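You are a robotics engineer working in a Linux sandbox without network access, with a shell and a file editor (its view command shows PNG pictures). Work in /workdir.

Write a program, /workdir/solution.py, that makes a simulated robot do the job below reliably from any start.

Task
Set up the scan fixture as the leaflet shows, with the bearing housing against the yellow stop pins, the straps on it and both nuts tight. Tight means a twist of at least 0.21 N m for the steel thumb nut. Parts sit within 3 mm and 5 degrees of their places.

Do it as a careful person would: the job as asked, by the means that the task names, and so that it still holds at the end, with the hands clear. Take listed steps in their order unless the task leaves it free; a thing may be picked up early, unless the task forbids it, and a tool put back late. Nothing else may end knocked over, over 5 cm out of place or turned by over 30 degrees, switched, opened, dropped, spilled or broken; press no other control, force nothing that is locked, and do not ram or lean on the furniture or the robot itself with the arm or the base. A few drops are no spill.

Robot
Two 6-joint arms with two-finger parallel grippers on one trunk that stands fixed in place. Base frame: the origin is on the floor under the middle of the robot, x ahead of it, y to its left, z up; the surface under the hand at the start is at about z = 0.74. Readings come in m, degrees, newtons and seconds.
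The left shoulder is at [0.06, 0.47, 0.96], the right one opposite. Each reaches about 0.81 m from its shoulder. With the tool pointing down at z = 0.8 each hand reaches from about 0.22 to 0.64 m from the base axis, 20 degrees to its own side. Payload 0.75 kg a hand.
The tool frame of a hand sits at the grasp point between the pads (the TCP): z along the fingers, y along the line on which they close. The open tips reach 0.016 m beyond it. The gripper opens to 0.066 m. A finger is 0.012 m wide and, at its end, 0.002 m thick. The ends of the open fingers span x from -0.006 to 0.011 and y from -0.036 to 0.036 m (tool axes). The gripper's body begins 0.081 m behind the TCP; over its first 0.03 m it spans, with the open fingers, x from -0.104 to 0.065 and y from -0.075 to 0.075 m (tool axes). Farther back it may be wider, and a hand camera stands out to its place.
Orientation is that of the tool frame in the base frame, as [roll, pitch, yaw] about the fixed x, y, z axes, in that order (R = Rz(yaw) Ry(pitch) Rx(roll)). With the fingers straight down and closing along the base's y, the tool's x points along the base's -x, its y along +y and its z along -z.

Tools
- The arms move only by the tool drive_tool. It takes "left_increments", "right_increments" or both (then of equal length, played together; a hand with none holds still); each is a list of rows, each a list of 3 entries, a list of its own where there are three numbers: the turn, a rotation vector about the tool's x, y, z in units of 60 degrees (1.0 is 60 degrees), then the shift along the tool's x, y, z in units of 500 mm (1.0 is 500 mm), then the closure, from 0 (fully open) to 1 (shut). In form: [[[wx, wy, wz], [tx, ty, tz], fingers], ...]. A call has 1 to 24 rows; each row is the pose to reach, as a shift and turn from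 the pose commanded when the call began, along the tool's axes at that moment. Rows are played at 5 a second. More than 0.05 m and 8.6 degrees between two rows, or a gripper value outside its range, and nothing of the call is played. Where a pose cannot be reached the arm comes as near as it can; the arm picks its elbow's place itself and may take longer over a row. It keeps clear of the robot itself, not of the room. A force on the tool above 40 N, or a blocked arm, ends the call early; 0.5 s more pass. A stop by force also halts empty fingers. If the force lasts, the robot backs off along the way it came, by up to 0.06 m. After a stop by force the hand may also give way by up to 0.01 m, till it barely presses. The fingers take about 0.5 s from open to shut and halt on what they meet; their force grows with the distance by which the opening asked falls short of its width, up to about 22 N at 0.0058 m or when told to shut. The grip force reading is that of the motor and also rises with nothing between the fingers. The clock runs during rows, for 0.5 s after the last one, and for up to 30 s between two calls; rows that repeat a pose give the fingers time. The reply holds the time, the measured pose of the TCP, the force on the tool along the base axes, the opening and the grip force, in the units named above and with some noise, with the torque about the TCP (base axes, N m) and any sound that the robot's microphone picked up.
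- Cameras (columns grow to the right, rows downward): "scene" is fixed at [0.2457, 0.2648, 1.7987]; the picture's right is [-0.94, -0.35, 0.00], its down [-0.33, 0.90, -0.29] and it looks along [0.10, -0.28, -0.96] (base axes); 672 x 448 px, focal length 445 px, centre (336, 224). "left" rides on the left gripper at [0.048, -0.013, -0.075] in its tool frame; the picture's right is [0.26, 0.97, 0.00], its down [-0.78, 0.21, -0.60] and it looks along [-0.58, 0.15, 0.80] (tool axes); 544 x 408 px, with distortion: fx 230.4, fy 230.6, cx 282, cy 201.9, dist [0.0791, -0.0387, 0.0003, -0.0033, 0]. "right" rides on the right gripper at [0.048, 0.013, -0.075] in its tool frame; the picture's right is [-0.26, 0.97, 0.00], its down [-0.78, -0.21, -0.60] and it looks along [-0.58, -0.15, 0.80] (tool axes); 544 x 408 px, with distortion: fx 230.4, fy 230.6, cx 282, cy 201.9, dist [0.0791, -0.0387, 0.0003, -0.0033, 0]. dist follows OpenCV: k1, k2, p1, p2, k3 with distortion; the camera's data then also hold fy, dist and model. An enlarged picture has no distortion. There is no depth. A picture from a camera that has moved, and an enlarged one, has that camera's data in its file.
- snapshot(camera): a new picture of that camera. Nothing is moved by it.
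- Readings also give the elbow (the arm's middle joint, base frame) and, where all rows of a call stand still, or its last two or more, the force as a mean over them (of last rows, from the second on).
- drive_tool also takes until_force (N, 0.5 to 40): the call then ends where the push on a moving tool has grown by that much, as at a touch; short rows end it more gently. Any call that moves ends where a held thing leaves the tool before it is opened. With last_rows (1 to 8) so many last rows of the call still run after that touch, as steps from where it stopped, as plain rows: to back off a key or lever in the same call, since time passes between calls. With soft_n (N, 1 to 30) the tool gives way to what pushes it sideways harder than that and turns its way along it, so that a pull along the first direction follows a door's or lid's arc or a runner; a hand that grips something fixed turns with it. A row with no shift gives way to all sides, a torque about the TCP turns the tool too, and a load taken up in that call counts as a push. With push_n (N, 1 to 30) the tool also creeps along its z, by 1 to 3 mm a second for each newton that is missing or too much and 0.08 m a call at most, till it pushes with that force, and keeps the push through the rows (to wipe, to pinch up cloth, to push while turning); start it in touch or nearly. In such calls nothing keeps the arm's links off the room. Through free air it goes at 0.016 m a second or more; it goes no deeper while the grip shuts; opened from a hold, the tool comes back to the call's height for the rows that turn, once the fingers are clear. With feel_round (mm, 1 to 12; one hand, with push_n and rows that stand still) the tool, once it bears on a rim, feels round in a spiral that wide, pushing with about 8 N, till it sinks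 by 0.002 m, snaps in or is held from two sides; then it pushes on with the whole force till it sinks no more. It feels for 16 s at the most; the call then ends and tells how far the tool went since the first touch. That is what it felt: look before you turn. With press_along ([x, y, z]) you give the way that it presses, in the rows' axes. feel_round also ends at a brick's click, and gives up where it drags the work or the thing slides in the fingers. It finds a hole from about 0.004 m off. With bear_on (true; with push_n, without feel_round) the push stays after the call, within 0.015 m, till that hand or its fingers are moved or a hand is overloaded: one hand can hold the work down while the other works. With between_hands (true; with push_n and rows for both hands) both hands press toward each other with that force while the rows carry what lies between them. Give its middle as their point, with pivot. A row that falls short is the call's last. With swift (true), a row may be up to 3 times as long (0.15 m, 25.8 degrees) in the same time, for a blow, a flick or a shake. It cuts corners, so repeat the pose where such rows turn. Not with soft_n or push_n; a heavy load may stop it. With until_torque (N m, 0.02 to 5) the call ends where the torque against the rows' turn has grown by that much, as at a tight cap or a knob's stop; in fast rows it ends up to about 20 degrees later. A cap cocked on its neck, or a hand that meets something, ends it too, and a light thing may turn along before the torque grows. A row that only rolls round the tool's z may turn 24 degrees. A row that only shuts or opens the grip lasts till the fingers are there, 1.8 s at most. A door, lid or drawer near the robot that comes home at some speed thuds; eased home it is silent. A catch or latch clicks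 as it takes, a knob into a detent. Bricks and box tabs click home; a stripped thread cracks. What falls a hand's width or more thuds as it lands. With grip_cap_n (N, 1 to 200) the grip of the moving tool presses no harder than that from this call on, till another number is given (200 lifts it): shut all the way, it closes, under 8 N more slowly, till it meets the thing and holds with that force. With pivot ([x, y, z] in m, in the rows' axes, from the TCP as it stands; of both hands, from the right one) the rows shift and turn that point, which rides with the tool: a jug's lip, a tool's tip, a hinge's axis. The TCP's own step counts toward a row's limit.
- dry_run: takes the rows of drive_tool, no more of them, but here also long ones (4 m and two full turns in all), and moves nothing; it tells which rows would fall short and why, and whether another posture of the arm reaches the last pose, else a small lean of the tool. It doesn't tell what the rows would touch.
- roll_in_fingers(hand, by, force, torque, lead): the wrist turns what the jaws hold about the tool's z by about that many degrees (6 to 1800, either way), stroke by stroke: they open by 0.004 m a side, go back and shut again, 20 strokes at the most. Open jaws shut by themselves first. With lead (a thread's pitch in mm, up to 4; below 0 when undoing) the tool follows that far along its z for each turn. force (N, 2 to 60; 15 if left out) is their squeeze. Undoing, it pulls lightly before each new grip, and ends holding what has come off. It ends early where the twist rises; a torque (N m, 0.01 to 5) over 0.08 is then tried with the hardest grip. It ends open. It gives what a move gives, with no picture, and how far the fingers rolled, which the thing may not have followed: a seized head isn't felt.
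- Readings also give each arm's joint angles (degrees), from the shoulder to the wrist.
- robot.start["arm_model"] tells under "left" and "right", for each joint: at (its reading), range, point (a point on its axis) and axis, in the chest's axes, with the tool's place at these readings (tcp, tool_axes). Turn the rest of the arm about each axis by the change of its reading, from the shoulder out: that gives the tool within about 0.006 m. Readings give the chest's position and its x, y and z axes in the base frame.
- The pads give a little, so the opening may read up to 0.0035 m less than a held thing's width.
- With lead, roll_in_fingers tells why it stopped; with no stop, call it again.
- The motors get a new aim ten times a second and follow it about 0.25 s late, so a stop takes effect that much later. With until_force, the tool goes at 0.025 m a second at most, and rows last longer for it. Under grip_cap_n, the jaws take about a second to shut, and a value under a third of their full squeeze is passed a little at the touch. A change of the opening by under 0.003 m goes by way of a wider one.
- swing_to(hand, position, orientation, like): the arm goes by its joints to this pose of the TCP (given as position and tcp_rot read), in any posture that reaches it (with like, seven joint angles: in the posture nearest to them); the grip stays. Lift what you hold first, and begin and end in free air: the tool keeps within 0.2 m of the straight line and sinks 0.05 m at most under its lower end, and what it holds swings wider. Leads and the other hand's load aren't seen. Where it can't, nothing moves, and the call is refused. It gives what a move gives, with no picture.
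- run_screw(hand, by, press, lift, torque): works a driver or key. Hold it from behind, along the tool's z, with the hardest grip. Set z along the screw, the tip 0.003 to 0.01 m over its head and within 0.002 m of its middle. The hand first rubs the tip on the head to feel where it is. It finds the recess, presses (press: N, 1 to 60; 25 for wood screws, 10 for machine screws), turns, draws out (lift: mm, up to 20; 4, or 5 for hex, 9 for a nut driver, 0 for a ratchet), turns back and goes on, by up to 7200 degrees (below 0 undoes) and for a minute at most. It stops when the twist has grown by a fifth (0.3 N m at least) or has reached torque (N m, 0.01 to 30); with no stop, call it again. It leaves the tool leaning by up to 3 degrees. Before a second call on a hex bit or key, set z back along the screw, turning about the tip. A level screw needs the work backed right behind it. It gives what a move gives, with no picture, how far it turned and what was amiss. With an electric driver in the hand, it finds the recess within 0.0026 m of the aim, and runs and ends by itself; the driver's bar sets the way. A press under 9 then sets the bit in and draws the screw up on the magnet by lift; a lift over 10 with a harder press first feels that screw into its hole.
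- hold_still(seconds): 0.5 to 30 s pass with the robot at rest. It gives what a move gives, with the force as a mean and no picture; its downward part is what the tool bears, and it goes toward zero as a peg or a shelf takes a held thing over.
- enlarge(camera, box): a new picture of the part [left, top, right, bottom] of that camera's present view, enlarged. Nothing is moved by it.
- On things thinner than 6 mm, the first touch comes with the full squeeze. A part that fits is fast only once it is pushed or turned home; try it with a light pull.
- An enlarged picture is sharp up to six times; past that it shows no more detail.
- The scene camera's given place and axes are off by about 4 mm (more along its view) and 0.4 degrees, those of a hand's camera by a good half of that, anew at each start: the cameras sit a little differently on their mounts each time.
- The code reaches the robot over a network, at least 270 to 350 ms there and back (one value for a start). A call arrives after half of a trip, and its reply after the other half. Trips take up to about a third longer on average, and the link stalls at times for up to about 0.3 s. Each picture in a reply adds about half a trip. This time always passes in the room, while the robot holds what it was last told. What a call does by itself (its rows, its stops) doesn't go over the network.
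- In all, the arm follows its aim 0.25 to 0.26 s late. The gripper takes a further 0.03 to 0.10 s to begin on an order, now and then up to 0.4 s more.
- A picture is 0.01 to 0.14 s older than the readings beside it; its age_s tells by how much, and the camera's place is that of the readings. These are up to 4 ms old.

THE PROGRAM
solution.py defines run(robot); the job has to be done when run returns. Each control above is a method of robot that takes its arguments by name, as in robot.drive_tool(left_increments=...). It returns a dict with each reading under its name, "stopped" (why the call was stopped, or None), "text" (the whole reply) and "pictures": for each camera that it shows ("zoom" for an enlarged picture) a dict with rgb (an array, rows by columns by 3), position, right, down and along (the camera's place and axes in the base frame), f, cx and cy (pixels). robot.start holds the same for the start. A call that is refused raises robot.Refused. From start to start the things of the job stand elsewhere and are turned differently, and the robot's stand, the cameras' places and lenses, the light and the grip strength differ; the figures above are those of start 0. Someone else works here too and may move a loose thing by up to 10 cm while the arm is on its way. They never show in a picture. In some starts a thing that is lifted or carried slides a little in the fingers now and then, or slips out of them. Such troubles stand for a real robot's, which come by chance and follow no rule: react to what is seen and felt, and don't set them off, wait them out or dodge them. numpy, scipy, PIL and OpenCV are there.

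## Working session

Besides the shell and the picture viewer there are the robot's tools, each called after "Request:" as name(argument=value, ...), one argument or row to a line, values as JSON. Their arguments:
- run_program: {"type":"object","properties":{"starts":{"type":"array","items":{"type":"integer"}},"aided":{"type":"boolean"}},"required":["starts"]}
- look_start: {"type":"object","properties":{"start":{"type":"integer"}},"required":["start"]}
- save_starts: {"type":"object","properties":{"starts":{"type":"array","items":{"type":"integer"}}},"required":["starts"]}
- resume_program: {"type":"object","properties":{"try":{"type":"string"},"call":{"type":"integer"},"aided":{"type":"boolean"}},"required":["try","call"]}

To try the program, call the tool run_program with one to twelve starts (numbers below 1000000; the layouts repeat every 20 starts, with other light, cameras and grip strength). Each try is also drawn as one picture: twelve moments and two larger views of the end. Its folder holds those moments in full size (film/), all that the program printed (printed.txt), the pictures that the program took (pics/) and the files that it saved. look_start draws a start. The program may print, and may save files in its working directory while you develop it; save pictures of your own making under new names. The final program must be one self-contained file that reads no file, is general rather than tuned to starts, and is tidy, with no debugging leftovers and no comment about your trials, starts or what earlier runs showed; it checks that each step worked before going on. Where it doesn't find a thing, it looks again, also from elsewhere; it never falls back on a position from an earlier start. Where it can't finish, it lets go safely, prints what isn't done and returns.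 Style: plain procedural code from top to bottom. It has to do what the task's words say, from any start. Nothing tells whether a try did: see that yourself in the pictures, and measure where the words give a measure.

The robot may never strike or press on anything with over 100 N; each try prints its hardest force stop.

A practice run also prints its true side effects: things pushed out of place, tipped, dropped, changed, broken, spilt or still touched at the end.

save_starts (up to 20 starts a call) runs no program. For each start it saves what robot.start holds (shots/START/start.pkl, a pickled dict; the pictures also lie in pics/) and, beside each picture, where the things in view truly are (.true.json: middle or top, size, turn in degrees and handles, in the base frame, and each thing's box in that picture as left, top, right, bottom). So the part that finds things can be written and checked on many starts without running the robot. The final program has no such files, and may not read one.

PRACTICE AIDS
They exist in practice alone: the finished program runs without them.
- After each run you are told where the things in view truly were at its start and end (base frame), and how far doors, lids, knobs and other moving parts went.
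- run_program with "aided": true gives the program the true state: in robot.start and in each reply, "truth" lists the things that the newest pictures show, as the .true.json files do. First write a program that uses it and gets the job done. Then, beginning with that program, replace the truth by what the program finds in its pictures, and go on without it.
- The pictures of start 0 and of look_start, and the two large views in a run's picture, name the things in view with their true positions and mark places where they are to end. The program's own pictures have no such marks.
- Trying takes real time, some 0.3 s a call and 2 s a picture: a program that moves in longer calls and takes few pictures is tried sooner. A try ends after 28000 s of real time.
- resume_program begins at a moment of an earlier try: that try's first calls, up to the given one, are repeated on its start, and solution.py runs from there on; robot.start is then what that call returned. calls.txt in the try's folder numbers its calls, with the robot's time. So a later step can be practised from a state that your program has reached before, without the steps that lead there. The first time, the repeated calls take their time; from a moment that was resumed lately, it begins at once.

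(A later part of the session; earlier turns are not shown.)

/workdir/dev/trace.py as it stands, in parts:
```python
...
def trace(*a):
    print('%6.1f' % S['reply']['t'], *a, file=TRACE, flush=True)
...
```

Request:
run_program(
  starts=[40,41,42,43,44,45,1006,1007,1008,1009,1010,1011],
  aided=true,
)

```text
start 40: the program ran to its end; ended at 1623 s after 779 calls; force stops 0; side effects: none; picture: runs/019_start40/film.png
truly, at the start (base frame, m): red standoff middle [0.439, 0.291, 0.769], turned -114.0 degrees; rest button middle [0.393, 0.311, 0.762], turned -114.0 degrees; yellow stop pin middle [0.441, -0.216, 0.781], turned -106.0 degrees; red standoff middle [0.42, 0.247, 0.769], turned -114.0 degrees; rest button middle [0.374, 0.267, 0.762], turned -114.0 degrees; yellow stop pin middle [0.427, -0.263, 0.781], turned -106.0 degrees; red standoff middle [0.401, 0.203, 0.769], turned -114.0 degrees; rest button middle [0.355, 0.223, 0.762], turned -114.0 degrees; yellow stop pin middle [0.414, -0.309, 0.781], turned -106.0 degrees; white target post middle [0.393, -0.202, 0.774], turned -106.0 degrees; white target post middle [0.379, -0.249, 0.774], turned -106.0 degrees; white target post middle [0.366, -0.295, 0.774], turned -106.0 degrees; white target post middle [0.352, -0.341, 0.774], turned -106.0 degrees; bearing housing middle [0.596, 0.293, 0.76], turned -69.0 degrees; clamp sleeve middle [0.542, -0.216, 0.762], turned -106.0 degrees; green clamp strap middle [0.617, -0.208, 0.745], turned -98.0 degrees
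truly, at the end (base frame, m): yellow stop pin middle [0.638, -0.04, 0.776], turned -113.0 degrees; yellow stop pin middle [0.598, 0.081, 0.777], turned -75.0 degrees; red standoff middle [0.598, 0.0, 0.763], turned -132.0 degrees; yellow stop pin middle [0.639, 0.04, 0.777], turned -71.0 degrees; white target post middle [0.478, -0.12, 0.769], turned -106.0 degrees; white target post middle [0.638, -0.12, 0.769], turned -150.0 degrees; white target post middle [0.478, 0.12, 0.769], turned -122.0 degrees; white target post middle [0.638, 0.12, 0.769], turned -96.0 degrees; bearing housing middle [0.559, 0.001, 0.814], turned -91.0 degrees; clamp sleeve middle [0.518, -0.1, 0.778], turned -95.0 degrees; green clamp strap middle [0.517, 0.082, 0.805], turned -90.0 degrees; clamp sleeve middle [0.518, 0.1, 0.778], turned -85.0 degrees; green clamp strap middle [0.518, -0.08, 0.805], turned 90.0 degrees; steel thumb nut middle [0.518, 0.1, 0.818], turned -43.0 degrees; steel thumb nut middle [0.518, -0.1, 0.818], turned -159.0 degrees; long peg block middle [0.396, -0.279, 0.75], turned -106.0 degrees

start 41: the program ran to its end; ended at 2816 s after 1032 calls; force stops 0; side effects: none; picture: runs/019_start41/film.png
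truly, at the start (base frame, m): red standoff middle [0.495, 0.336, 0.769], turned -107.0 degrees; rest button middle [0.447, 0.351, 0.762], turned -107.0 degrees; yellow stop pin middle [0.531, -0.216, 0.781], turned -104.0 degrees; red standoff middle [0.48, 0.29, 0.769], turned -107.0 degrees; rest button middle [0.433, 0.305, 0.762], turned -107.0 degrees; yellow stop pin middle [0.52, -0.263, 0.781], turned -104.0 degrees; red standoff middle [0.466, 0.244, 0.769], turned -107.0 degrees; rest button middle [0.418, 0.259, 0.762], turned -107.0 degrees; yellow stop pin middle [0.508, -0.309, 0.781], turned -104.0 degrees; white target post middle [0.483, -0.204, 0.774], turned -104.0 degrees; white target post middle [0.471, -0.25, 0.774], turned -104.0 degrees; white target post middle [0.459, -0.297, 0.774], turned -104.0 degrees; white target post middle [0.448, -0.343, 0.774], turned -104.0 degrees; bearing housing middle [0.643, 0.29, 0.76], turned -82.0 degrees; clamp sleeve middle [0.588, -0.215, 0.762], turned -93.0 degrees; green clamp strap middle [0.652, -0.234, 0.745], turned -105.0 degrees
truly, at the end (base frame, m): yellow stop pin middle [0.638, -0.04, 0.776], turned -118.0 degrees; red standoff middle [0.518, -0.04, 0.763], turned -163.0 degrees; yellow stop pin middle [0.598, 0.081, 0.777], turned -68.0 degrees; red standoff middle [0.598, 0.0, 0.763], turned -130.0 degrees; yellow stop pin middle [0.638, 0.04, 0.776], turned -104.0 degrees; white target post middle [0.478, -0.12, 0.769], turned 27.0 degrees; white target post middle [0.638, -0.12, 0.769], turned -132.0 degrees; white target post middle [0.478, 0.12, 0.769], turned -62.0 degrees; white target post middle [0.638, 0.12, 0.769], turned -88.0 degrees; bearing housing middle [0.557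, 0.002, 0.814], turned -89.0 degrees; clamp sleeve middle [0.518, -0.1, 0.778], turned -60.0 degrees; green clamp strap middle [0.517, 0.081, 0.805], turned -92.0 degrees; clamp sleeve middle [0.518, 0.099, 0.778], turned -31.0 degrees; green clamp strap middle [0.519, -0.081, 0.805], turned 90.0 degrees; steel thumb nut middle [0.518, -0.1, 0.818], turned -129.0 degrees; steel thumb nut middle [0.518, 0.1, 0.818], turned -44.0 degrees

start 42: the program ran to its end; ended at 1606 s after 749 calls; force stops 0; side effects: none; picture: runs/019_start42/film.png
truly, at the start (base frame, m): red standoff middle [0.408, 0.239, 0.769], turned -105.0 degrees; rest button middle [0.36, 0.251, 0.762], turned -105.0 degrees; yellow stop pin middle [0.395, -0.198, 0.781], turned -72.0 degrees; red standoff middle [0.396, 0.192, 0.769], turned -105.0 degrees; rest button middle [0.348, 0.205, 0.762], turned -105.0 degrees; yellow stop pin middle [0.411, -0.244, 0.781], turned -72.0 degrees; red standoff middle [0.384, 0.146, 0.769], turned -105.0 degrees; rest button middle [0.335, 0.158, 0.762], turned -105.0 degrees; yellow stop pin middle [0.426, -0.289, 0.781], turned -72.0 degrees; white target post middle [0.348, -0.214, 0.774], turned -72.0 degrees; white target post middle [0.363, -0.26, 0.774], turned -72.0 degrees; white target post middle [0.378, -0.305, 0.774], turned -72.0 degrees; white target post middle [0.394, -0.351, 0.774], turned -72.0 degrees; bearing housing middle [0.628, 0.325, 0.76], turned -101.0 degrees; clamp sleeve middle [0.615, -0.2, 0.762], turned -89.0 degrees; green clamp strap middle [0.545, -0.214, 0.745], turned -122.0 degrees
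truly, at the end (base frame, m): yellow stop pin middle [0.598, 0.081, 0.777], turned -52.0 degrees; yellow stop pin middle [0.638, 0.04, 0.776], turned -84.0 degrees; yellow stop pin middle [0.639, -0.04, 0.777], turned -111.0 degrees; white target post middle [0.638, 0.121, 0.769], turned -57.0 degrees; white target post middle [0.478, -0.12, 0.769], turned -66.0 degrees; white target post middle [0.638, -0.119, 0.769], turned -97.0 degrees; white target post middle [0.478, 0.12, 0.769], turned -48.0 degrees; bearing housing middle [0.559, 0.001, 0.814], turned -89.0 degrees; clamp sleeve middle [0.518, -0.099, 0.778], turned -76.0 degrees; green clamp strap middle [0.517, 0.082, 0.805], turned -90.0 degrees; clamp sleeve middle [0.518, 0.1, 0.778], turned -44.0 degrees; green clamp strap middle [0.519, -0.08, 0.805], turned 90.0 degrees; steel thumb nut middle [0.518, -0.1, 0.818], turned -100.0 degrees; steel thumb nut middle [0.518, 0.1, 0.818], turned -67.0 degrees; long peg block middle [0.394, -0.274, 0.75], turned -72.0 degrees; short peg block middle [0.372, 0.199, 0.75], turned -105.0 degrees

start 43: the program ran to its end; ended at 6720 s after 2173 calls; force stops 8, the hardest at 40 N; side effects: none; picture: runs/019_start43/film.png
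truly, at the start (base frame, m): red standoff middle [0.426, 0.177, 0.769], turned -103.0 degrees; rest button middle [0.377, 0.188, 0.762], turned -103.0 degrees; yellow stop pin middle [0.509, -0.244, 0.781], turned -92.0 degrees; red standoff middle [0.415, 0.13, 0.769], turned -103.0 degrees; rest button middle [0.366, 0.141, 0.762], turned -103.0 degrees; yellow stop pin middle [0.507, -0.292, 0.781], turned -92.0 degrees; red standoff middle [0.404, 0.083, 0.769], turned -103.0 degrees; rest button middle [0.355, 0.095, 0.762], turned -103.0 degrees; yellow stop pin middle [0.505, -0.34, 0.781], turned -92.0 degrees; white target post middle [0.459, -0.242, 0.774], turned -92.0 degrees; white target post middle [0.457, -0.29, 0.774], turned -92.0 degrees; white target post middle [0.455, -0.338, 0.774], turned -92.0 degrees; white target post middle [0.453, -0.386, 0.774], turned -92.0 degrees; bearing housing middle [0.602, 0.286, 0.76], turned -77.0 degrees; clamp sleeve middle [0.697, -0.141, 0.762], turned -127.0 degrees; green clamp strap middle [0.705, -0.22, 0.745], turned -106.0 degrees
truly, at the end (base frame, m): red standoff middle [0.518, -0.04, 0.763], turned -78.0 degrees; yellow stop pin middle [0.646, -0.04, 0.782], turned -101.0 degrees; yellow stop pin middle [0.6, 0.083, 0.777], turned -56.0 degrees; yellow stop pin middle [0.697, 0.072, 0.748], turned 18.0 degrees; white target post middle [0.478, -0.12, 0.769], turned -83.0 degrees; white target post middle [0.638, -0.12, 0.769], turned -116.0 degrees; white target post middle [0.478, 0.12, 0.769], turned -50.0 degrees; white target post middle [0.638, 0.12, 0.769], turned 0.0 degrees; bearing housing middle [0.575, 0.008, 0.814], turned -98.0 degrees; clamp sleeve middle [0.518, -0.101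, 0.778], turned -151.0 degrees; green clamp strap middle [0.532, -0.088, 0.805], turned 41.0 degrees; clamp sleeve middle [0.518, 0.099, 0.778], turned -31.0 degrees; green clamp strap middle [0.518, 0.082, 0.805], turned -90.0 degrees; steel thumb nut middle [0.518, 0.1, 0.818], turned -64.0 degrees; steel thumb nut middle [0.518, -0.101, 0.818], turned 47.0 degrees; long peg block middle [0.481, -0.315, 0.75], turned -92.0 degrees
TROUBLE the right arm is blocked

start 44: the program ran to its end; ended at 1870 s after 877 calls; force stops 0; side effects: none; picture: runs/019_start44/film.png
truly, at the start (base frame, m): red standoff middle [0.422, 0.164, 0.769], turned -127.0 degrees; rest button middle [0.382, 0.194, 0.762], turned -127.0 degrees; yellow stop pin middle [0.397, -0.162, 0.781], turned -80.0 degrees; red standoff middle [0.393, 0.126, 0.769], turned -127.0 degrees; rest button middle [0.353, 0.156, 0.762], turned -127.0 degrees; yellow stop pin middle [0.406, -0.21, 0.781], turned -80.0 degrees; red standoff middle [0.364, 0.087, 0.769], turned -127.0 degrees; rest button middle [0.324, 0.117, 0.762], turned -127.0 degrees; yellow stop pin middle [0.414, -0.257, 0.781], turned -80.0 degrees; white target post middle [0.348, -0.171, 0.774], turned -80.0 degrees; white target post middle [0.356, -0.218, 0.774], turned -80.0 degrees; white target post middle [0.365, -0.266, 0.774], turned -80.0 degrees; white target post middle [0.373, -0.313, 0.774], turned -80.0 degrees; bearing housing middle [0.568, 0.259, 0.76], turned -96.0 degrees; clamp sleeve middle [0.585, -0.205, 0.762], turned -87.0 degrees; green clamp strap middle [0.654, -0.208, 0.745], turned -96.0 degrees
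truly, at the end (base frame, m): yellow stop pin middle [0.638, 0.04, 0.776], turned -57.0 degrees; yellow stop pin middle [0.638, -0.04, 0.776], turned -46.0 degrees; yellow stop pin middle [0.598, 0.081, 0.777], turned -51.0 degrees; white target post middle [0.638, 0.12, 0.769], turned -45.0 degrees; white target post middle [0.478, 0.12, 0.769], turned -76.0 degrees; white target post middle [0.638, -0.12, 0.769], turned -43.0 degrees; white target post middle [0.478, -0.12, 0.769], turned -67.0 degrees; bearing housing middle [0.558, 0.002, 0.814], turned -90.0 degrees; clamp sleeve middle [0.519, -0.1, 0.778], turned -75.0 degrees; green clamp strap middle [0.517, -0.081, 0.805], turned 91.0 degrees; clamp sleeve middle [0.518, 0.1, 0.778], turned -68.0 degrees; green clamp strap middle [0.519, 0.081, 0.805], turned -90.0 degrees; steel thumb nut middle [0.518, 0.1, 0.818], turned -42.0 degrees; steel thumb nut middle [0.518, -0.1, 0.818], turned -68.0 degrees; long peg block middle [0.385, -0.238, 0.75], turned -80.0 degrees; short peg block middle [0.372, 0.141, 0.75], turned -127.0 degrees

start 45: the program ran to its end; ended at 1445 s after 538 calls; force stops 0; side effects: none; picture: runs/019_start45/film.png
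truly, at the start (base frame, m): red standoff middle [0.426, 0.194, 0.769], turned -103.0 degrees; rest button middle [0.377, 0.205, 0.762], turned -103.0 degrees; yellow stop pin middle [0.444, -0.238, 0.781], turned -76.0 degrees; red standoff middle [0.415, 0.147, 0.769], turned -103.0 degrees; rest button middle [0.367, 0.158, 0.762], turned -103.0 degrees; yellow stop pin middle [0.456, -0.285, 0.781], turned -76.0 degrees; red standoff middle [0.405, 0.1, 0.769], turned -103.0 degrees; rest button middle [0.356, 0.111, 0.762], turned -103.0 degrees; yellow stop pin middle [0.467, -0.331, 0.781], turned -76.0 degrees; white target post middle [0.396, -0.25, 0.774], turned -76.0 degrees; white target post middle [0.407, -0.296, 0.774], turned -76.0 degrees; white target post middle [0.418, -0.343, 0.774], turned -76.0 degrees; white target post middle [0.429, -0.39, 0.774], turned -76.0 degrees; bearing housing middle [0.624, 0.308, 0.76], turned -58.0 degrees; clamp sleeve middle [0.549, -0.183, 0.762], turned -75.0 degrees; green clamp strap middle [0.671, -0.196, 0.745], turned -125.0 degrees
truly, at the end (base frame, m): red standoff middle [0.518, -0.04, 0.763], turned -85.0 degrees; red standoff middle [0.518, 0.04, 0.763], turned -73.0 degrees; yellow stop pin middle [0.595, 0.083, 0.778], turned -33.0 degrees; yellow stop pin middle [0.638, 0.04, 0.776], turned -80.0 degrees; white target post middle [0.396, -0.25, 0.774], turned -76.0 degrees; white target post middle [0.407, -0.296, 0.774], turned -76.0 degrees; white target post middle [0.418, -0.343, 0.774], turned -76.0 degrees; white target post middle [0.429, -0.39, 0.774], turned -76.0 degrees; bearing housing middle [0.558, -0.001, 0.819], turned -79.0 degrees; clamp sleeve middle [0.518, 0.1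, 0.778], turned -31.0 degrees; green clamp strap middle [0.671, -0.196, 0.745], turned -125.0 degrees; clamp sleeve middle [0.518, -0.1, 0.778], turned -48.0 degrees; green clamp strap middle [0.543, -0.288, 0.745], turned -90.0 degrees; steel thumb nut middle [0.595, -0.309, 0.748], turned -87.0 degrees; steel thumb nut middle [0.705, -0.333, 0.748], turned -94.0 degrees; long peg block middle [0.437, -0.314, 0.75], turned -76.0 degrees
TROUBLE a housing cannot be found

start 1006: the program ran to its end; ended at 2082 s after 799 calls; force stops 0; side effects: none; picture: runs/019_start1006/film.png
truly, at the start (base frame, m): red standoff middle [0.459, 0.324, 0.769], turned -58.0 degrees; rest button middle [0.417, 0.298, 0.762], turned -58.0 degrees; yellow stop pin middle [0.444, -0.223, 0.781], turned -76.0 degrees; red standoff middle [0.484, 0.284, 0.769], turned -58.0 degrees; yellow stop pin middle [0.455, -0.27, 0.781], turned -76.0 degrees; red standoff middle [0.51, 0.243, 0.769], turned -58.0 degrees; rest button middle [0.467, 0.216, 0.762], turned -58.0 degrees; yellow stop pin middle [0.467, -0.316, 0.781], turned -76.0 degrees; white target post middle [0.395, -0.235, 0.774], turned -76.0 degrees; white target post middle [0.407, -0.282, 0.774], turned -76.0 degrees; white target post middle [0.418, -0.328, 0.774], turned -76.0 degrees; white target post middle [0.43, -0.375, 0.774], turned -76.0 degrees; bearing housing middle [0.643, 0.239, 0.76], turned -88.0 degrees; clamp sleeve middle [0.606, -0.183, 0.762], turned -97.0 degrees; green clamp strap middle [0.676, -0.212, 0.745], turned -112.0 degrees; clamp sleeve middle [0.535, -0.192, 0.762], turned -111.0 degrees
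truly, at the end (base frame, m): red standoff middle [0.598, 0.0, 0.764], turned -41.0 degrees; rest button middle [0.308, 0.029, 0.75], turned -90.0 degrees; yellow stop pin middle [0.444, -0.223, 0.781], turned -76.0 degrees; red standoff middle [0.518, -0.04, 0.764], turned -45.0 degrees; rest button middle [0.599, 0.0, 0.784], turned -111.0 degrees; yellow stop pin middle [0.455, -0.27, 0.781], turned -76.0 degrees; red standoff middle [0.518, 0.04, 0.764], turned -44.0 degrees; rest button middle [0.518, -0.04, 0.784], turned -35.0 degrees; yellow stop pin middle [0.467, -0.316, 0.781], turned -76.0 degrees; white target post middle [0.478, -0.12, 0.769], turned -71.0 degrees; white target post middle [0.638, -0.12, 0.769], turned -153.0 degrees; white target post middle [0.478, 0.12, 0.769], turned -61.0 degrees; white target post middle [0.638, 0.12, 0.769], turned -56.0 degrees; bearing housing middle [0.643, 0.239, 0.76], turned -88.0 degrees; clamp sleeve middle [0.606, -0.182, 0.762], turned -97.0 degrees; green clamp strap middle [0.676, -0.212, 0.745], turned -112.0 degrees
TROUBLE the button could not be set

start 1007: the program ran to its end; ended at 2154 s after 884 calls; force stops 0; side effects: none; picture: runs/019_start1007/film.png
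truly, at the start (base frame, m): red standoff middle [0.437, 0.284, 0.769], turned -86.0 degrees; rest button middle [0.387, 0.28, 0.762], turned -86.0 degrees; yellow stop pin middle [0.428, -0.171, 0.781], turned -120.0 degrees; red standoff middle [0.44, 0.236, 0.769], turned -86.0 degrees; rest button middle [0.39, 0.233, 0.762], turned -86.0 degrees; yellow stop pin middle [0.404, -0.213, 0.781], turned -120.0 degrees; red standoff middle [0.443, 0.188, 0.769], turned -86.0 degrees; rest button middle [0.393, 0.185, 0.762], turned -86.0 degrees; yellow stop pin middle [0.38, -0.255, 0.781], turned -120.0 degrees; white target post middle [0.385, -0.147, 0.774], turned -120.0 degrees; white target post middle [0.361, -0.188, 0.774], turned -120.0 degrees; white target post middle [0.337, -0.23, 0.774], turned -120.0 degrees; white target post middle [0.313, -0.272, 0.774], turned -120.0 degrees; bearing housing middle [0.622, 0.288, 0.76], turned -103.0 degrees; clamp sleeve middle [0.585, -0.221, 0.762], turned -61.0 degrees; green clamp strap middle [0.651, -0.234, 0.745], turned -117.0 degrees
truly, at the end (base frame, m): red standoff middle [0.518, 0.04, 0.763], turned -53.0 degrees; yellow stop pin middle [0.638, 0.04, 0.776], turned 106.0 degrees; yellow stop pin middle [0.598, 0.08, 0.777], turned -108.0 degrees; red standoff middle [0.518, -0.04, 0.763], turned -58.0 degrees; yellow stop pin middle [0.638, -0.04, 0.776], turned -142.0 degrees; white target post middle [0.638, 0.12, 0.769], turned -88.0 degrees; white target post middle [0.478, 0.12, 0.769], turned -64.0 degrees; white target post middle [0.478, -0.12, 0.769], turned -121.0 degrees; white target post middle [0.638, -0.12, 0.769], turned -166.0 degrees; bearing housing middle [0.558,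 0.001, 0.814], turned -90.0 degrees; clamp sleeve middle [0.518, -0.1, 0.778], turned -47.0 degrees; green clamp strap middle [0.518, 0.081, 0.805], turned -90.0 degrees; clamp sleeve middle [0.518, 0.1, 0.778], turned -58.0 degrees; green clamp strap middle [0.519, -0.081, 0.805], turned 90.0 degrees; steel thumb nut middle [0.518, -0.1, 0.818], turned -70.0 degrees; steel thumb nut middle [0.518, 0.1, 0.818], turned -26.0 degrees

start 1008: the program ran to its end; ended at 2025 s after 687 calls; force stops 0; side effects: none; picture: runs/019_start1008/film.png
truly, at the start (base frame, m): red standoff middle [0.527, 0.332, 0.769], turned -95.0 degrees; rest button middle [0.478, 0.336, 0.762], turned -95.0 degrees; yellow stop pin middle [0.428, -0.198, 0.781], turned -86.0 degrees; red standoff middle [0.523, 0.284, 0.769], turned -95.0 degrees; rest button middle [0.473, 0.288, 0.762], turned -95.0 degrees; yellow stop pin middle [0.431, -0.246, 0.781], turned -86.0 degrees; red standoff middle [0.519, 0.236, 0.769], turned -95.0 degrees; rest button middle [0.469, 0.24, 0.762], turned -95.0 degrees; yellow stop pin middle [0.435, -0.294, 0.781], turned -86.0 degrees; white target post middle [0.378, -0.202, 0.774], turned -86.0 degrees; white target post middle [0.381, -0.249, 0.774], turned -86.0 degrees; white target post middle [0.385, -0.297, 0.774], turned -86.0 degrees; white target post middle [0.388, -0.345, 0.774], turned -86.0 degrees; bearing housing middle [0.653, 0.246, 0.76], turned -90.0 degrees; clamp sleeve middle [0.579, -0.186, 0.762], turned -62.0 degrees; green clamp strap middle [0.584, -0.273, 0.745], turned -84.0 degrees
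truly, at the end (base frame, m): red standoff middle [0.527, 0.332, 0.769], turned -95.0 degrees; rest button middle [0.478, 0.336, 0.762], turned -95.0 degrees; yellow stop pin middle [0.428, -0.198, 0.781], turned -86.0 degrees; red standoff middle [0.523, 0.284, 0.769], turned -95.0 degrees; rest button middle [0.473, 0.288, 0.762], turned -95.0 degrees; yellow stop pin middle [0.431, -0.246, 0.781], turned -86.0 degrees; red standoff middle [0.304, 0.022, 0.749], turned 135.0 degrees; rest button middle [0.469, 0.24, 0.762], turned -95.0 degrees; yellow stop pin middle [0.435, -0.294, 0.781], turned -86.0 degrees; white target post middle [0.638, -0.12, 0.769], turned -136.0 degrees; white target post middle [0.478, -0.12, 0.769], turned -81.0 degrees; white target post middle [0.478, 0.12, 0.769], turned -90.0 degrees; white target post middle [0.638, 0.12, 0.769], turned -62.0 degrees; bearing housing middle [0.653, 0.246, 0.76], turned -90.0 degrees; clamp sleeve middle [0.579, -0.186, 0.762], turned -62.0 degrees; green clamp strap middle [0.584, -0.273, 0.745], turned -84.0 degrees
TROUBLE the standoff could not be set

start 1009: the program ran to its end; ended at 1692 s after 578 calls; force stops 0; side effects: none; picture: runs/019_start1009/film.png
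truly, at the start (base frame, m): red standoff middle [0.482, 0.305, 0.769], turned -89.0 degrees; rest button middle [0.432, 0.304, 0.762], turned -89.0 degrees; yellow stop pin middle [0.407, -0.173, 0.781], turned -77.0 degrees; red standoff middle [0.484, 0.257, 0.769], turned -89.0 degrees; rest button middle [0.434, 0.256, 0.762], turned -89.0 degrees; yellow stop pin middle [0.418, -0.22, 0.781], turned -77.0 degrees; red standoff middle [0.485, 0.209, 0.769], turned -89.0 degrees; rest button middle [0.435, 0.208, 0.762], turned -89.0 degrees; yellow stop pin middle [0.429, -0.267, 0.781], turned -77.0 degrees; white target post middle [0.358, -0.184, 0.774], turned -77.0 degrees; white target post middle [0.369, -0.231, 0.774], turned -77.0 degrees; white target post middle [0.38, -0.278, 0.774], turned -77.0 degrees; white target post middle [0.391, -0.325, 0.774], turned -77.0 degrees; bearing housing middle [0.64, 0.31, 0.76], turned -97.0 degrees; clamp sleeve middle [0.495, -0.218, 0.762], turned -75.0 degrees; green clamp strap middle [0.626, -0.207, 0.745], turned -71.0 degrees
truly, at the end (base frame, m): red standoff middle [0.482, 0.305, 0.769], turned -89.0 degrees; rest button middle [0.432, 0.304, 0.762], turned -89.0 degrees; yellow stop pin middle [0.407, -0.173, 0.781], turned -77.0 degrees; red standoff middle [0.708, 0.167, 0.749], turned 152.0 degrees; rest button middle [0.434, 0.256, 0.762], turned -88.0 degrees; yellow stop pin middle [0.418, -0.22, 0.781], turned -77.0 degrees; red standoff middle [0.485, 0.209, 0.769], turned -88.0 degrees; rest button middle [0.435, 0.208, 0.762], turned -88.0 degrees; yellow stop pin middle [0.429, -0.267, 0.781], turned -77.0 degrees; white target post middle [0.638, 0.12, 0.769], turned -44.0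 degrees; white target post middle [0.478, -0.12, 0.769], turned -74.0 degrees; white target post middle [0.638, -0.12, 0.769], turned -117.0 degrees; white target post middle [0.478, 0.12, 0.769], turned -75.0 degrees; bearing housing middle [0.64, 0.31, 0.76], turned -97.0 degrees; clamp sleeve middle [0.495, -0.218, 0.762], turned -75.0 degrees; green clamp strap middle [0.626, -0.207, 0.745], turned -71.0 degrees
TROUBLE the standoff could not be set

start 1010: the program ran to its end; ended at 2067 s after 735 calls; force stops 0; side effects: none; picture: runs/019_start1010/film.png
truly, at the start (base frame, m): red standoff middle [0.493, 0.307, 0.769], turned -92.0 degrees; rest button middle [0.443, 0.309, 0.762], turned -92.0 degrees; yellow stop pin middle [0.416, -0.175, 0.781], turned -106.0 degrees; red standoff middle [0.491, 0.259, 0.769], turned -92.0 degrees; rest button middle [0.441, 0.261, 0.762], turned -92.0 degrees; yellow stop pin middle [0.403, -0.221, 0.781], turned -106.0 degrees; red standoff middle [0.489, 0.211, 0.769], turned -92.0 degrees; rest button middle [0.439, 0.213, 0.762], turned -92.0 degrees; yellow stop pin middle [0.39, -0.267, 0.781], turned -106.0 degrees; white target post middle [0.368, -0.161, 0.774], turned -106.0 degrees; white target post middle [0.355, -0.207, 0.774], turned -106.0 degrees; white target post middle [0.342, -0.254, 0.774], turned -106.0 degrees; white target post middle [0.328, -0.3, 0.774], turned -106.0 degrees; bearing housing middle [0.637, 0.282, 0.76], turned -86.0 degrees; clamp sleeve middle [0.609, -0.214, 0.762], turned -92.0 degrees; green clamp strap middle [0.68, -0.217, 0.745], turned -105.0 degrees
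truly, at the end (base frame, m): red standoff middle [0.518, 0.04, 0.764], turned -85.0 degrees; yellow stop pin middle [0.639, -0.042, 0.777], turned -145.0 degrees; rest button middle [0.519, -0.043, 0.784], turned -72.0 degrees; red standoff middle [0.518, -0.041, 0.764], turned -140.0 degrees; rest button middle [0.518, 0.04, 0.784], turned -111.0 degrees; white target post middle [0.368, -0.161, 0.774], turned -106.0 degrees; white target post middle [0.355, -0.207, 0.774], turned -106.0 degrees; white target post middle [0.342, -0.254, 0.774], turned -106.0 degrees; white target post middle [0.328, -0.3, 0.774], turned -106.0 degrees; bearing housing middle [0.57, 0.028, 0.825], turned -90.0 degrees; clamp sleeve middle [0.518, -0.099, 0.778], turned -79.0 degrees; green clamp strap middle [0.68, -0.217, 0.745], turned -105.0 degrees; clamp sleeve middle [0.518, 0.099, 0.778], turned -80.0 degrees; green clamp strap middle [0.663, -0.344, 0.745], turned -78.0 degrees; steel thumb nut middle [0.518, -0.224, 0.748], turned -70.0 degrees; steel thumb nut middle [0.604, -0.325, 0.748], turned -99.0 degrees
TROUBLE a housing cannot be found

start 1011: the program ran to its end; ended at 4161 s after 1347 calls; force stops 0; side effects: none; picture: runs/019_start1011/film.png
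truly, at the start (base frame, m): red standoff middle [0.469, 0.328, 0.769], turned -92.0 degrees; rest button middle [0.419, 0.33, 0.762], turned -92.0 degrees; yellow stop pin middle [0.402, -0.082, 0.781], turned -79.0 degrees; red standoff middle [0.468, 0.28, 0.769], turned -92.0 degrees; rest button middle [0.418, 0.282, 0.762], turned -92.0 degrees; yellow stop pin middle [0.411, -0.129, 0.781], turned -79.0 degrees; red standoff middle [0.466, 0.232, 0.769], turned -92.0 degrees; rest button middle [0.416, 0.234, 0.762], turned -92.0 degrees; yellow stop pin middle [0.42, -0.177, 0.781], turned -79.0 degrees; white target post middle [0.353, -0.092, 0.774], turned -79.0 degrees; white target post middle [0.362, -0.139, 0.774], turned -79.0 degrees; white target post middle [0.371, -0.186, 0.774], turned -79.0 degrees; white target post middle [0.381, -0.233, 0.774], turned -79.0 degrees; bearing housing middle [0.614, 0.302, 0.76], turned -81.0 degrees; clamp sleeve middle [0.553, -0.173, 0.762], turned -94.0 degrees; green clamp strap middle [0.684, -0.227, 0.745], turned -102.0 degrees
truly, at the end (base frame, m): yellow stop pin middle [0.638, 0.04, 0.776], turned -35.0 degrees; yellow stop pin middle [0.598, 0.081, 0.777], turned -55.0 degrees; yellow stop pin middle [0.638, -0.04, 0.776], turned -102.0 degrees; white target post middle [0.638, 0.12, 0.769], turned 89.0 degrees; white target post middle [0.478, 0.12, 0.769], turned -61.0 degrees; white target post middle [0.478, -0.12, 0.769], turned -83.0 degrees; white target post middle [0.638, -0.12, 0.769], turned -123.0 degrees; bearing housing middle [0.558, 0.001, 0.814], turned -90.0 degrees; clamp sleeve middle [0.518, 0.1, 0.778], turned 20.0 degrees; green clamp strap middle [0.517, 0.08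, 0.805], turned -91.0 degrees; clamp sleeve middle [0.518, -0.1, 0.778], turned -82.0 degrees; green clamp strap middle [0.429, -0.008, 0.751], turned -106.0 degrees; steel thumb nut middle [0.511, -0.256, 0.748], turned -116.0 degrees; steel thumb nut middle [0.625, -0.409, 0.748], turned -58.0 degrees; short peg block middle [0.443, 0.282, 0.75], turned -92.0 degrees; long peg block middle [0.391, -0.158, 0.75], turned -79.0 degrees
TROUBLE the strap could not be set
```

```bash
cd /workdir; cat > dev/tv.sh <<'E'
#!/bin/sh
# tv.sh run from to
awk -v a="$2" -v b="$3" '$1+0>=a && $1+0<=b' /workdir/runs/$1/trace.txt | grep -v "  miss \| plate \|  shut " | cut -c1-${4:-170}
E
chmod +x dev/tv.sh; for s in 40 41 42 43 44 45; do echo "-- $s"; grep "DROP\|STUCK\|TROUB\|search\|rake\|not there\|no grip\|SITS AG\|stopped\|housing \[\|SOUND" runs/019_start$s/trace.txt | grep -v "found\|torque\|twist" | cut -c1-150 | awk 'NR<=22'; tail -1 runs/019_start$s/trace.txt; done
```

```text
-- 40
 661.9    housing [561.38   0.5  793.74] -0.56 [-1.37  0.27 -0.59] 0.81 [([0.559, 0.001, 0.814], -91.0, 0)]
 819.2 not there nut
1127.0    SITS AGAIN [-0.58  0.57  0.71] [0.11 1.69 0.25] 0.7
1432.7    SITS AGAIN [0.18 0.58 0.59] [1.2  2.22 0.3 ] 0.72
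1623.0 wall 2165.375217437744 cpu 77.770322099
-- 41
 673.4    housing [560.06   1.56 793.63] 0.48 [ 0.66 -1.5  -0.01] 0.7 [([0.558, 0.002, 0.814], -90.0, 0)]
1069.2    SITS AGAIN [-0.45  0.05  0.49] [-0.69  1.63 -2.49] 0.57
1069.2 rake right [ 495.75 -192.9   772.35] [-30.   0.   0.]
1117.3 search nut [ 498.87 -197.94  761.  ] [ 474.41 -134.35  767.71] 0.39
1173.9 search nut [ 618.87 -197.94  761.  ] [ 635.06 -137.93  771.61] 0.26
1207.8 search nut [558.87 -94.02 761.  ] [ 627.83 -115.26  765.65] 0.24
1240.0 search nut [438.87 -94.02 761.  ] [ 484.43 -159.    766.39] 0.3
1267.4 search nut [ 378.87 -197.94  761.  ] [ 411.57 -207.36  739.86] 0.36
1318.9 search nut [ 438.87 -301.87  761.  ] [ 410.38 -227.26  754.29] 0.21
1397.9    SITS AGAIN [ -1.12 -10.53  -1.19] [-1.82  0.04 -4.47] 0.24
1415.4 search nut [ 328.88 -110.53  761.  ] [330.26 -88.43 753.55] 0.34
1463.8 search nut [ 448.88 -110.53  761.  ] [ 472.21 -125.19  768.56] 0.33
1490.2 search nut [388.88  -6.61 761.  ] [454.27   5.93 758.62] 0.27
1518.8 search nut [280.    -6.61 761.  ] [322.47 -79.72 750.04] 0.23
1546.5 search nut [ 280.   -110.53  761.  ] [ 318.3  -123.74  748.82] 0.33
1570.2 search nut [ 280.   -214.45  761.  ] [ 311.25 -134.59  751.28] 0.3
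1596.1 search nut [ 388.88 -214.45  761.  ] [ 454.12 -206.55  775.96] 0.3
1624.6 search nut [ 558.88 -110.53  761.  ] [ 627.5  -116.26  765.56] 0.22
1658.0 search nut [528.06   4.47 761.  ] [543.36  28.35 811.85] 0.25
1684.2 search nut [443.88  88.66 761.  ] [436.93  15.8  752.52] 0.31
1712.0 search nut [328.88 119.47 761.  ] [391.05  34.47 753.16] 0.0
1735.5 search nut [280.    88.66 761.  ] [202.15  19.94 748.13] 0.23
2815.2 wall 4137.47994184494 cpu 696.884271439
-- 42
 686.5    housing [559.36   1.66 793.71] 91.31 [ 1.9  -2.21  0.07] 0.71 [([0.557, 0.002, 0.814], -89.0, 0)]
 735.0    housing [561.     0.61 793.69] 90.42 [-0.31 -0.5  -0.9 ] 0.75 [([0.559, 0.001, 0.814], -89.0, 0)]
1143.0    SITS AGAIN [-1.02  0.62  1.02] [ 0.28  2.77 -0.07] 0.73
1418.1    SITS AGAIN [ 1.46  1.07 -0.11] [0.14 1.41 0.04] 0.68
1606.0 wall 2109.583428621292 cpu 71.075391669
-- 43
 682.3    housing [560.5    2.35 793.63] -0.51 [-0.43 -1.6   0.27] 0.76 [([0.558, 0.003, 0.814], -91.0, 0)]
 819.1    SITS AGAIN [-1.04  0.62 -0.12] [  5.96   6.05 -25.89] 0.58
1139.8    SITS AGAIN [0.19 0.71 0.64] [ 0.17  0.31 -0.6 ] 0.67
1159.5 stopped right stopped in row 8 (right hand): the held thing left the tool; the commanded pose is now the measured one
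1159.5 DROPPED the nut slipped out of the fingers [ 660.27 -391.88  856.64]
1174.2 not there nut
1222.9    SITS AGAIN [-0.06  0.22 -1.99] [1.84 1.54 0.  ] 0.41
1240.3 search nut [519.94 -99.78 761.  ] [542.03 -42.69 809.36] 0.34
1295.0 search nut [639.94 -99.78 761.  ] [ 630.45 -128.45  773.72] 0.25
1324.2 search nut [579.94   4.14 761.  ] [632.62  -9.62 793.83] 0.31
1353.4 search nut [459.94   4.14 761.  ] [525.07 -20.53 806.94] 0.25
1388.1 search nut [399.94 -99.78 761.  ] [ 464.64 -125.27  771.27] 0.33
1440.3 search nut [ 459.94 -203.71  761.  ] [ 501.14 -201.51  771.67] 0.34
1489.7 search nut [ 579.94 -203.71  761.  ] [ 659.06 -142.98  777.78] 0.26
1510.8 search nut [720.   -99.78 761.  ] [ 765.84 -168.83  760.32] 0.55
1532.9 rake right [ 760.54 -164.73  783.83] [-30.   0.   0.]
1636.6 search nut [ 720.   -162.38  761.  ] [ 762.03 -107.53  743.99] 0.46
1676.0 search nut [ 720.   -162.38  761.  ] [ 746.38 -128.15  745.37] 0.49
1717.0 search nut [720.   -58.45 761.  ] [757.35  -8.86 758.97] 0.5
1759.1 search nut [695.28 -58.45 761.  ] [754.14  -2.62 743.35] 0.61
1802.2 search nut [ 635.28 -162.38  761.  ] [ 637.43 -135.65  764.93] 0.27
1825.7 search nut [ 695.28 -266.3   761.  ] [ 764.74 -193.8   761.18] 0.4
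6720.2 wall 9235.552752256393 cpu 2105.05445125
-- 44
 726.8    housing [559.94   1.35 793.7 ] 90.57 [ 0.85 -1.35  0.05] 0.71 [([0.558, 0.001, 0.814], -89.0, 0)]
 762.1    housing [560.04   1.81 793.67] 89.97 [ 0.34 -1.38  0.39] 0.72 [([0.558, 0.002, 0.814], -90.0, 0)]
 820.2 stopped left stopped in row 9 (left hand): the held thing left the tool; the commanded pose is now the measured one
 820.2 DROPPED the strap slipped out of the fingers [322.4   33.43 842.18]
 845.4 search strap [322.4   33.43 761.  ] [319.15  70.36 753.17] 0.63
 877.5 rake left [316.84  69.45 779.24] [-21.21 -21.21   0.  ]
 925.4 search strap [319.69  70.36 761.  ] [304.13  51.4  751.64] 0.53
 959.8 rake left [301.47  50.33 779.08] [ 21.21 -21.21   0.  ]
1008.7 DROPPED the strap slipped out of the fingers [306.52  42.54 751.78]
1415.5    SITS AGAIN [ 0.54 -0.19 -0.15] [-1.05  1.49  0.1 ] 0.63
1436.5 stopped right stopped in row 8 (right hand): the held thing left the tool; the commanded pose is now the measured one
1436.5 DROPPED the nut slipped out of the fingers [ 685.29 -386.33  838.71]
1869.8 wall 2555.08305478096 cpu 171.18166253
-- 45
 683.1    housing [560.98  -1.8  793.53] -0.24 [-0.76  2.36 -0.42] 0.24 [([0.558, -0.001, 0.819], -79.0, 7)]
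 704.7 search housing [560.98  -1.8  761.  ] [565.79   1.31 757.69] 0.18
 731.7 search housing [680.98  -1.8  761.  ] [745.51  40.73 757.66] 0.28
 765.9 search housing [620.98 102.13 761.  ] [698.24  73.88 755.88] 0.17
 795.1 search housing [500.98 102.13 761.  ] [511.44  76.49 755.79] 0.19
 834.8 search housing [440.98  -1.8  761.  ] [516.36 -56.18 755.83] 0.17
 869.5 search housing [ 500.98 -105.72  761.  ] [527.06 -72.65 754.81] 0.22
 904.3 search housing [ 620.98 -105.72  761.  ] [696.89 -99.23 758.07] 0.22
 936.2 search housing [720.   -1.8 761. ] [742.15  38.98 759.77] 0.27
 972.9 search housing [720.  113.2 761. ] [767.53  75.67 739.21] 0.24
1006.1 search housing [675.98 197.39 761.  ] [747.77 118.32 758.07] 0.24
1043.9 search housing [560.98 228.2  761.  ] [615.86 144.41 756.04] 0.14
1082.3 search housing [445.98 197.39 761.  ] [460.74 137.05 761.7 ] 0.17
1116.0 search housing [361.79 113.2  761.  ] [412.7  123.15 759.54] 0.14
1157.5 search housing [330.98  -1.8  761.  ] [406.99  43.89 760.75] 0.15
1191.6 search housing [ 361.79 -116.8   761.  ] [ 442.93 -127.61  757.41] 0.1
1224.4 search housing [ 445.98 -200.98  761.  ] [ 471.53 -134.98  756.11] 0.14
1257.6 search housing [ 560.98 -231.8   761.  ] [ 610.29 -154.54  757.01] 0.12
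1291.2 search housing [ 675.98 -200.98  761.  ] [ 742.86 -130.65  740.22] 0.24
1324.3 search housing [ 720.  -116.8  761. ] [ 743.31 -107.05  740.36] 0.22
1444.8 wall 2616.6565256118774 cpu 427.256528856
```

```bash
cd /workdir; grep "found" runs/019_start41/trace.txt | grep "nut\|strap\|sleeve"; dev/tv.sh 019_start41 1040 1120; dev/tv.sh 019_start41 1330 1420; grep -n "take\|found\|closer\|rake" runs/019_start41/trace.txt | awk '{print}' | cut -c1-160 | sed -n '55,80p'
```

```text
  74.7 found nut [ 498.87 -197.94  739.99] 0.58
  74.7 found sleeve [ 590.22 -214.67  740.01] 0.72
  74.7 found sleeve [ 593.39 -299.35  740.08] 0.79
  81.2 found nut [ 597.71 -397.33  739.99] 0.79
  81.2 found strap [ 659.05 -215.43  740.  ] 0.67
  88.7 found strap [ 652.55 -304.82  739.97] 0.83
1971.7 found nut [ 718.33 -337.25  740.01] 0.63
1049.4    bite [0.   0.33 0.28 0.48] [-6.82  0.55 22.37] [7.3, -5.6, 4.3] []
1055.5    sits [-0.16  0.35  0.16] [ 0.28 -0.23 -0.  ] 0.78
1055.5    sits [ 0.21 -0.16 -0.44] [ 0.2   0.61 -2.24] 0.41
1069.2    SITS AGAIN [-0.45  0.05  0.49] [-0.69  1.63 -2.49] 0.57
1069.2    strap 0.0 [([0.517, 0.081, 0.805], -92.0, 0)]
1069.2 == checkpoint 16 (15, 'nut') call 507
1069.2 rake right [ 495.75 -192.9   772.35] [-30.   0.   0.]
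1117.3 search nut [ 498.87 -197.94  761.  ] [ 474.41 -134.35  767.71] 0.39
1353.0 take right nut lean 25 at [ 410.63 -209.67  757.62] moved [-2.48  0.15  0.  ] 0.65
1374.8    in hand [ 0.18 -0.67  1.26] [-0.01  0.45 -0.  ] 0.51
1374.8    in hand [ 1.71 -0.71  1.59] [-0.01  2.18 -0.  ] 0.47
1374.8    in hand [ 6.77 -1.18  1.18] [-0.02  2.1  -0.  ] 0.63
1374.8    in hand [ 6.09 -1.23  1.66] [-0.02  3.88 -0.  ] 0.7
1378.5    pressed [-0.7   1.37 -0.35] [-0.1, 0.2, 6.9]
1382.8    sits [-0.46 -6.71 -0.07] [-0.    0.   -1.05] 0.22
1397.9    SITS AGAIN [ -1.12 -10.53  -1.19] [-1.82  0.04 -4.47] 0.24
1415.4 search nut [ 328.88 -110.53  761.  ] [330.26 -88.43 753.55] 0.34
```

View /workdir/runs/019_start41/film.png

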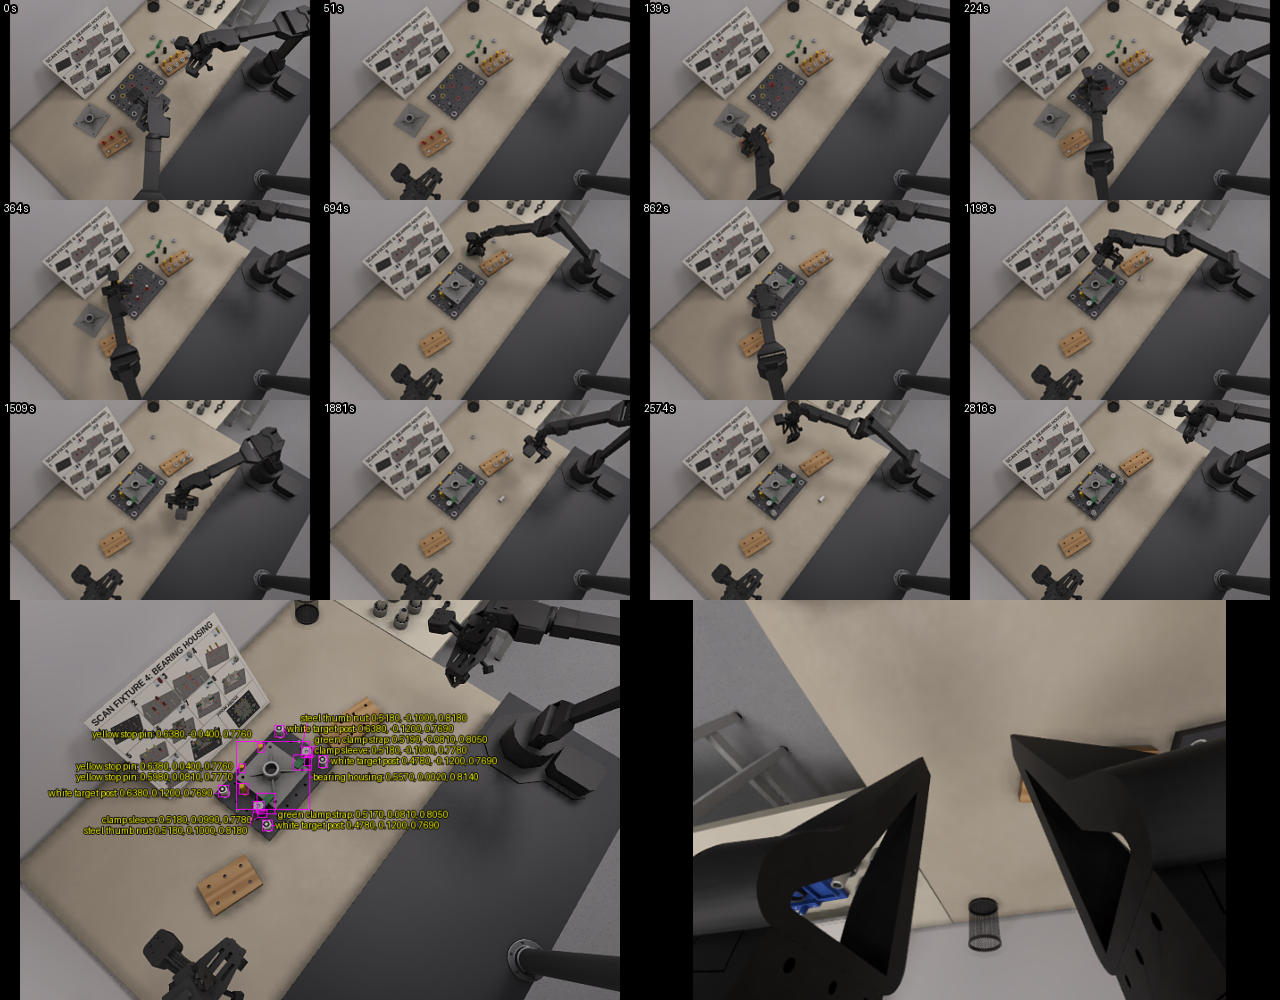

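```bash
cd /workdir; dev/tv.sh 019_start41 1120 1352 110; echo; dev/tv.sh 019_start41 1960 2816 120 | grep -v "stroke\|in hand\|bite\|fed\|pressed\|held off" | head -40; echo ---43; dev/tv.sh 019_start43 770 830;  dev/tv.sh 019_start43 1140 1240 | cut -c1-150
```

```text
1147.4    closer [ 472.98 -140.59  767.77] [-1.   -0.    0.04] 0.27 []
1173.9 search nut [ 618.87 -197.94  761.  ] [ 635.06 -137.93  771.61] 0.26
1207.8 search nut [558.87 -94.02 761.  ] [ 627.83 -115.26  765.65] 0.24
1240.0 search nut [438.87 -94.02 761.  ] [ 484.43 -159.    766.39] 0.3
1267.4 search nut [ 378.87 -197.94  761.  ] [ 411.57 -207.36  739.86] 0.36
1293.6    closer [ 410.63 -209.67  757.62] [ 0.19  0.01 -0.98] 0.46 []
1318.9 search nut [ 438.87 -301.87  761.  ] [ 410.38 -227.26  754.29] 0.21

1971.7 found nut [ 718.33 -337.25  740.01] 0.63
1977.4 take right nut lean 33 at [ 718.51 -337.25  740.  ] moved [-0.93  0.77 -0.05] 0.63
2002.1    sits [-0.24 -0.05 -0.25] [ 0.3  -0.11  0.  ] 0.69
2002.1 == checkpoint 17 (15, 'tighten') call 758
2165.7 stopped right stopped in row 10 (right hand): the torque grew by the amount asked; the commanded pose is now the 
2209.1    sits [-0.37 -0.29  0.3 ] [-0.34 -0.17 -0.  ] 0.7
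2209.1    sits [0.52 0.22 0.57] [-0.31 -0.36 -1.1 ] 0.37
2223.7    SITS AGAIN [ 1.06 -0.04  0.51] [-0.31  1.15  0.2 ] 0.68
2223.7    strap 0.0 []
2223.7 == checkpoint 18 (16, 'post') call 854
2230.2 take right post lean 0 at [ 449.37 -343.33  761.02] moved [-0.18 -0.37  0.02] 0.9
2254.5    sits [0.24 0.08 0.46] [-0.03 -0.    0.  ] 0.94
2264.5 take left post lean 48 at [ 480. -120.  756.] moved [0.01 0.72 0.05] 0.86
2289.5    sits [ 0.17  0.16 -0.12] [-0.07 -0.   -0.  ] 0.91
2289.5 == checkpoint 19 (17, 'post') call 885
2299.3 take right post lean 45 at [ 461.15 -296.69  761.  ] moved [-0.55 -0.01 -0.06] 0.87
2328.1    sits [ 0.65  0.41 -0.22] [-0.04 -0.08  0.  ] 0.86
2328.1 == checkpoint 20 (18, 'post') call 903
2333.1 take right post lean 27 at [ 473.07 -250.12  761.01] moved [-0.18  0.34  0.12] 0.89
2361.2    sits [0.34 0.37 0.34] [-0.    0.05  0.  ] 0.91
2361.2 == checkpoint 21 (19, 'post') call 920
2365.0 not there post
2383.8 search post [ 484.89 -203.38  761.  ] [ 493.77 -142.95  764.66] 0.25
2414.5 search post [ 604.89 -203.38  761.  ] [ 642.83 -120.52  786.04] 0.31
2444.5 search post [544.89 -99.46 761.  ] [ 518.21 -169.34  780.63] 0.18
2474.8 search post [424.89 -99.46 761.  ] [ 452.08 -111.98  791.04] 0.18
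2504.1 search post [ 364.89 -203.38  761.  ] [ 331.21 -141.81  772.74] 0.31
2530.9 search post [ 424.89 -307.31  761.  ] [ 460.43 -354.58  774.16] 0.02
2557.7 search post [ 544.89 -307.31  761.  ] [ 560.39 -350.75  769.75] 0.25
2581.5 search post [ 714.89 -203.38  761.  ] [ 768.5  -178.66  773.37] 0.27
2606.0 search post [684.08 -88.38 761.  ] [748.42 -98.04 748.2 ] 0.29
2631.2 search post [599.89  -4.2  761.  ] [547.9   -7.93 811.35] 0.3
2667.8 search post [484.89  26.62 761.  ] [523.17  16.42 827.49] 0.25
2705.7 search post [369.89  -4.2  761.  ] [469.37 -30.81 779.63] 0.23
2734.4 search post [285.7  -88.38 761.  ] [ 327.92 -131.34  747.27] 0.63
2761.8    closer [ 327.55 -131.38  747.13] [0.02 0.98 0.17] 0.68 [([0.325, -0.118, 0.75], 115.0, 80), ([0.638, -0.12, 0.
2779.3 take right post lean 28 at [ 327.55 -131.38  747.13] moved [ 0.17 -0.3  -0.01] 0.79
2810.8    sits [-0.25 -0.12  0.48] [-0.02 -0.04 -0.  ] 0.89
2815.2 wall 4137.47994184494 cpu 696.884271439
---43
 777.3 take right strap lean 45 at [ 714.5  -200.92  739.98] moved [-1.75  0.08  0.04] 0.72
 796.1    in hand [0.21 0.01 0.43] [ 0.    0.45 -0.05] 0.41
 796.1    in hand [ 0.21 -0.09  0.44] [ 0.01  0.65 15.93] 0.48
 796.1    in hand [ 6.76  0.13 -0.54] [-0.01  7.53  0.53] 0.3
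 796.1    in hand [-1.21  1.1   3.81] [ 0.07 15.99 -9.45] 0.39
 799.8    pressed [-0.28 -0.39  0.49] [-4.6, -5.5, 9.0]
 804.1    sits [-0.54  0.14  0.05] [ 0.   -0.   -3.94] 0.48
 819.1    SITS AGAIN [-1.04  0.62 -0.12] [  5.96   6.05 -25.89] 0.58
 827.0 take right strap lean 2 at [308.96  30.62 739.88] moved [ 0.07 -0.44  0.07] 0.69
1150.3 take right nut lean 12 at [ 668.91 -403.33  740.01] moved [-2.08 -1.32 -0.02] 0.66
1159.5 stopped right stopped in row 8 (right hand): the held thing left the tool; the commanded pose is now the measured one
1159.5 DROPPED the nut slipped out of the fingers [ 660.27 -391.88  856.64]
1164.7 == checkpoint 17 ('nut', 'dropped') call 557
1169.1 found nut [ 660.63 -340.29  739.98] 0.67
1174.2 not there nut
1179.1 found nut [ 659.51 -339.14  739.98] 0.64
1183.9 take right nut lean 15 at [ 659.89 -338.99  739.98] moved [-1.51 -0.2   0.02] 0.55
1196.8    in hand [-1.61  0.74 -1.79] [ 0.   -0.42 -0.  ] 0.49
1196.8    in hand [-0.56  0.44 -5.05] [ 0.    1.93 -0.  ] 0.67
1196.8    in hand [ 0.97 -0.01 -6.51] [-0.01  0.65  0.  ] 0.76
1204.7    fed [-1.38 -1.38 -7.82] [-0.1, -1.3, 1.9]
1204.7    in hand [0.18 0.17 0.05] [ 0.01 -0.13  0.  ] 0.76
1204.7    held off [1.76 0.43 0.38]
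1209.5    sits [-0.44 -0.31 -2.2 ] [0.03 0.19 0.  ] 0.37
1222.9    SITS AGAIN [-0.06  0.22 -1.99] [1.84 1.54 0.  ] 0.41
```

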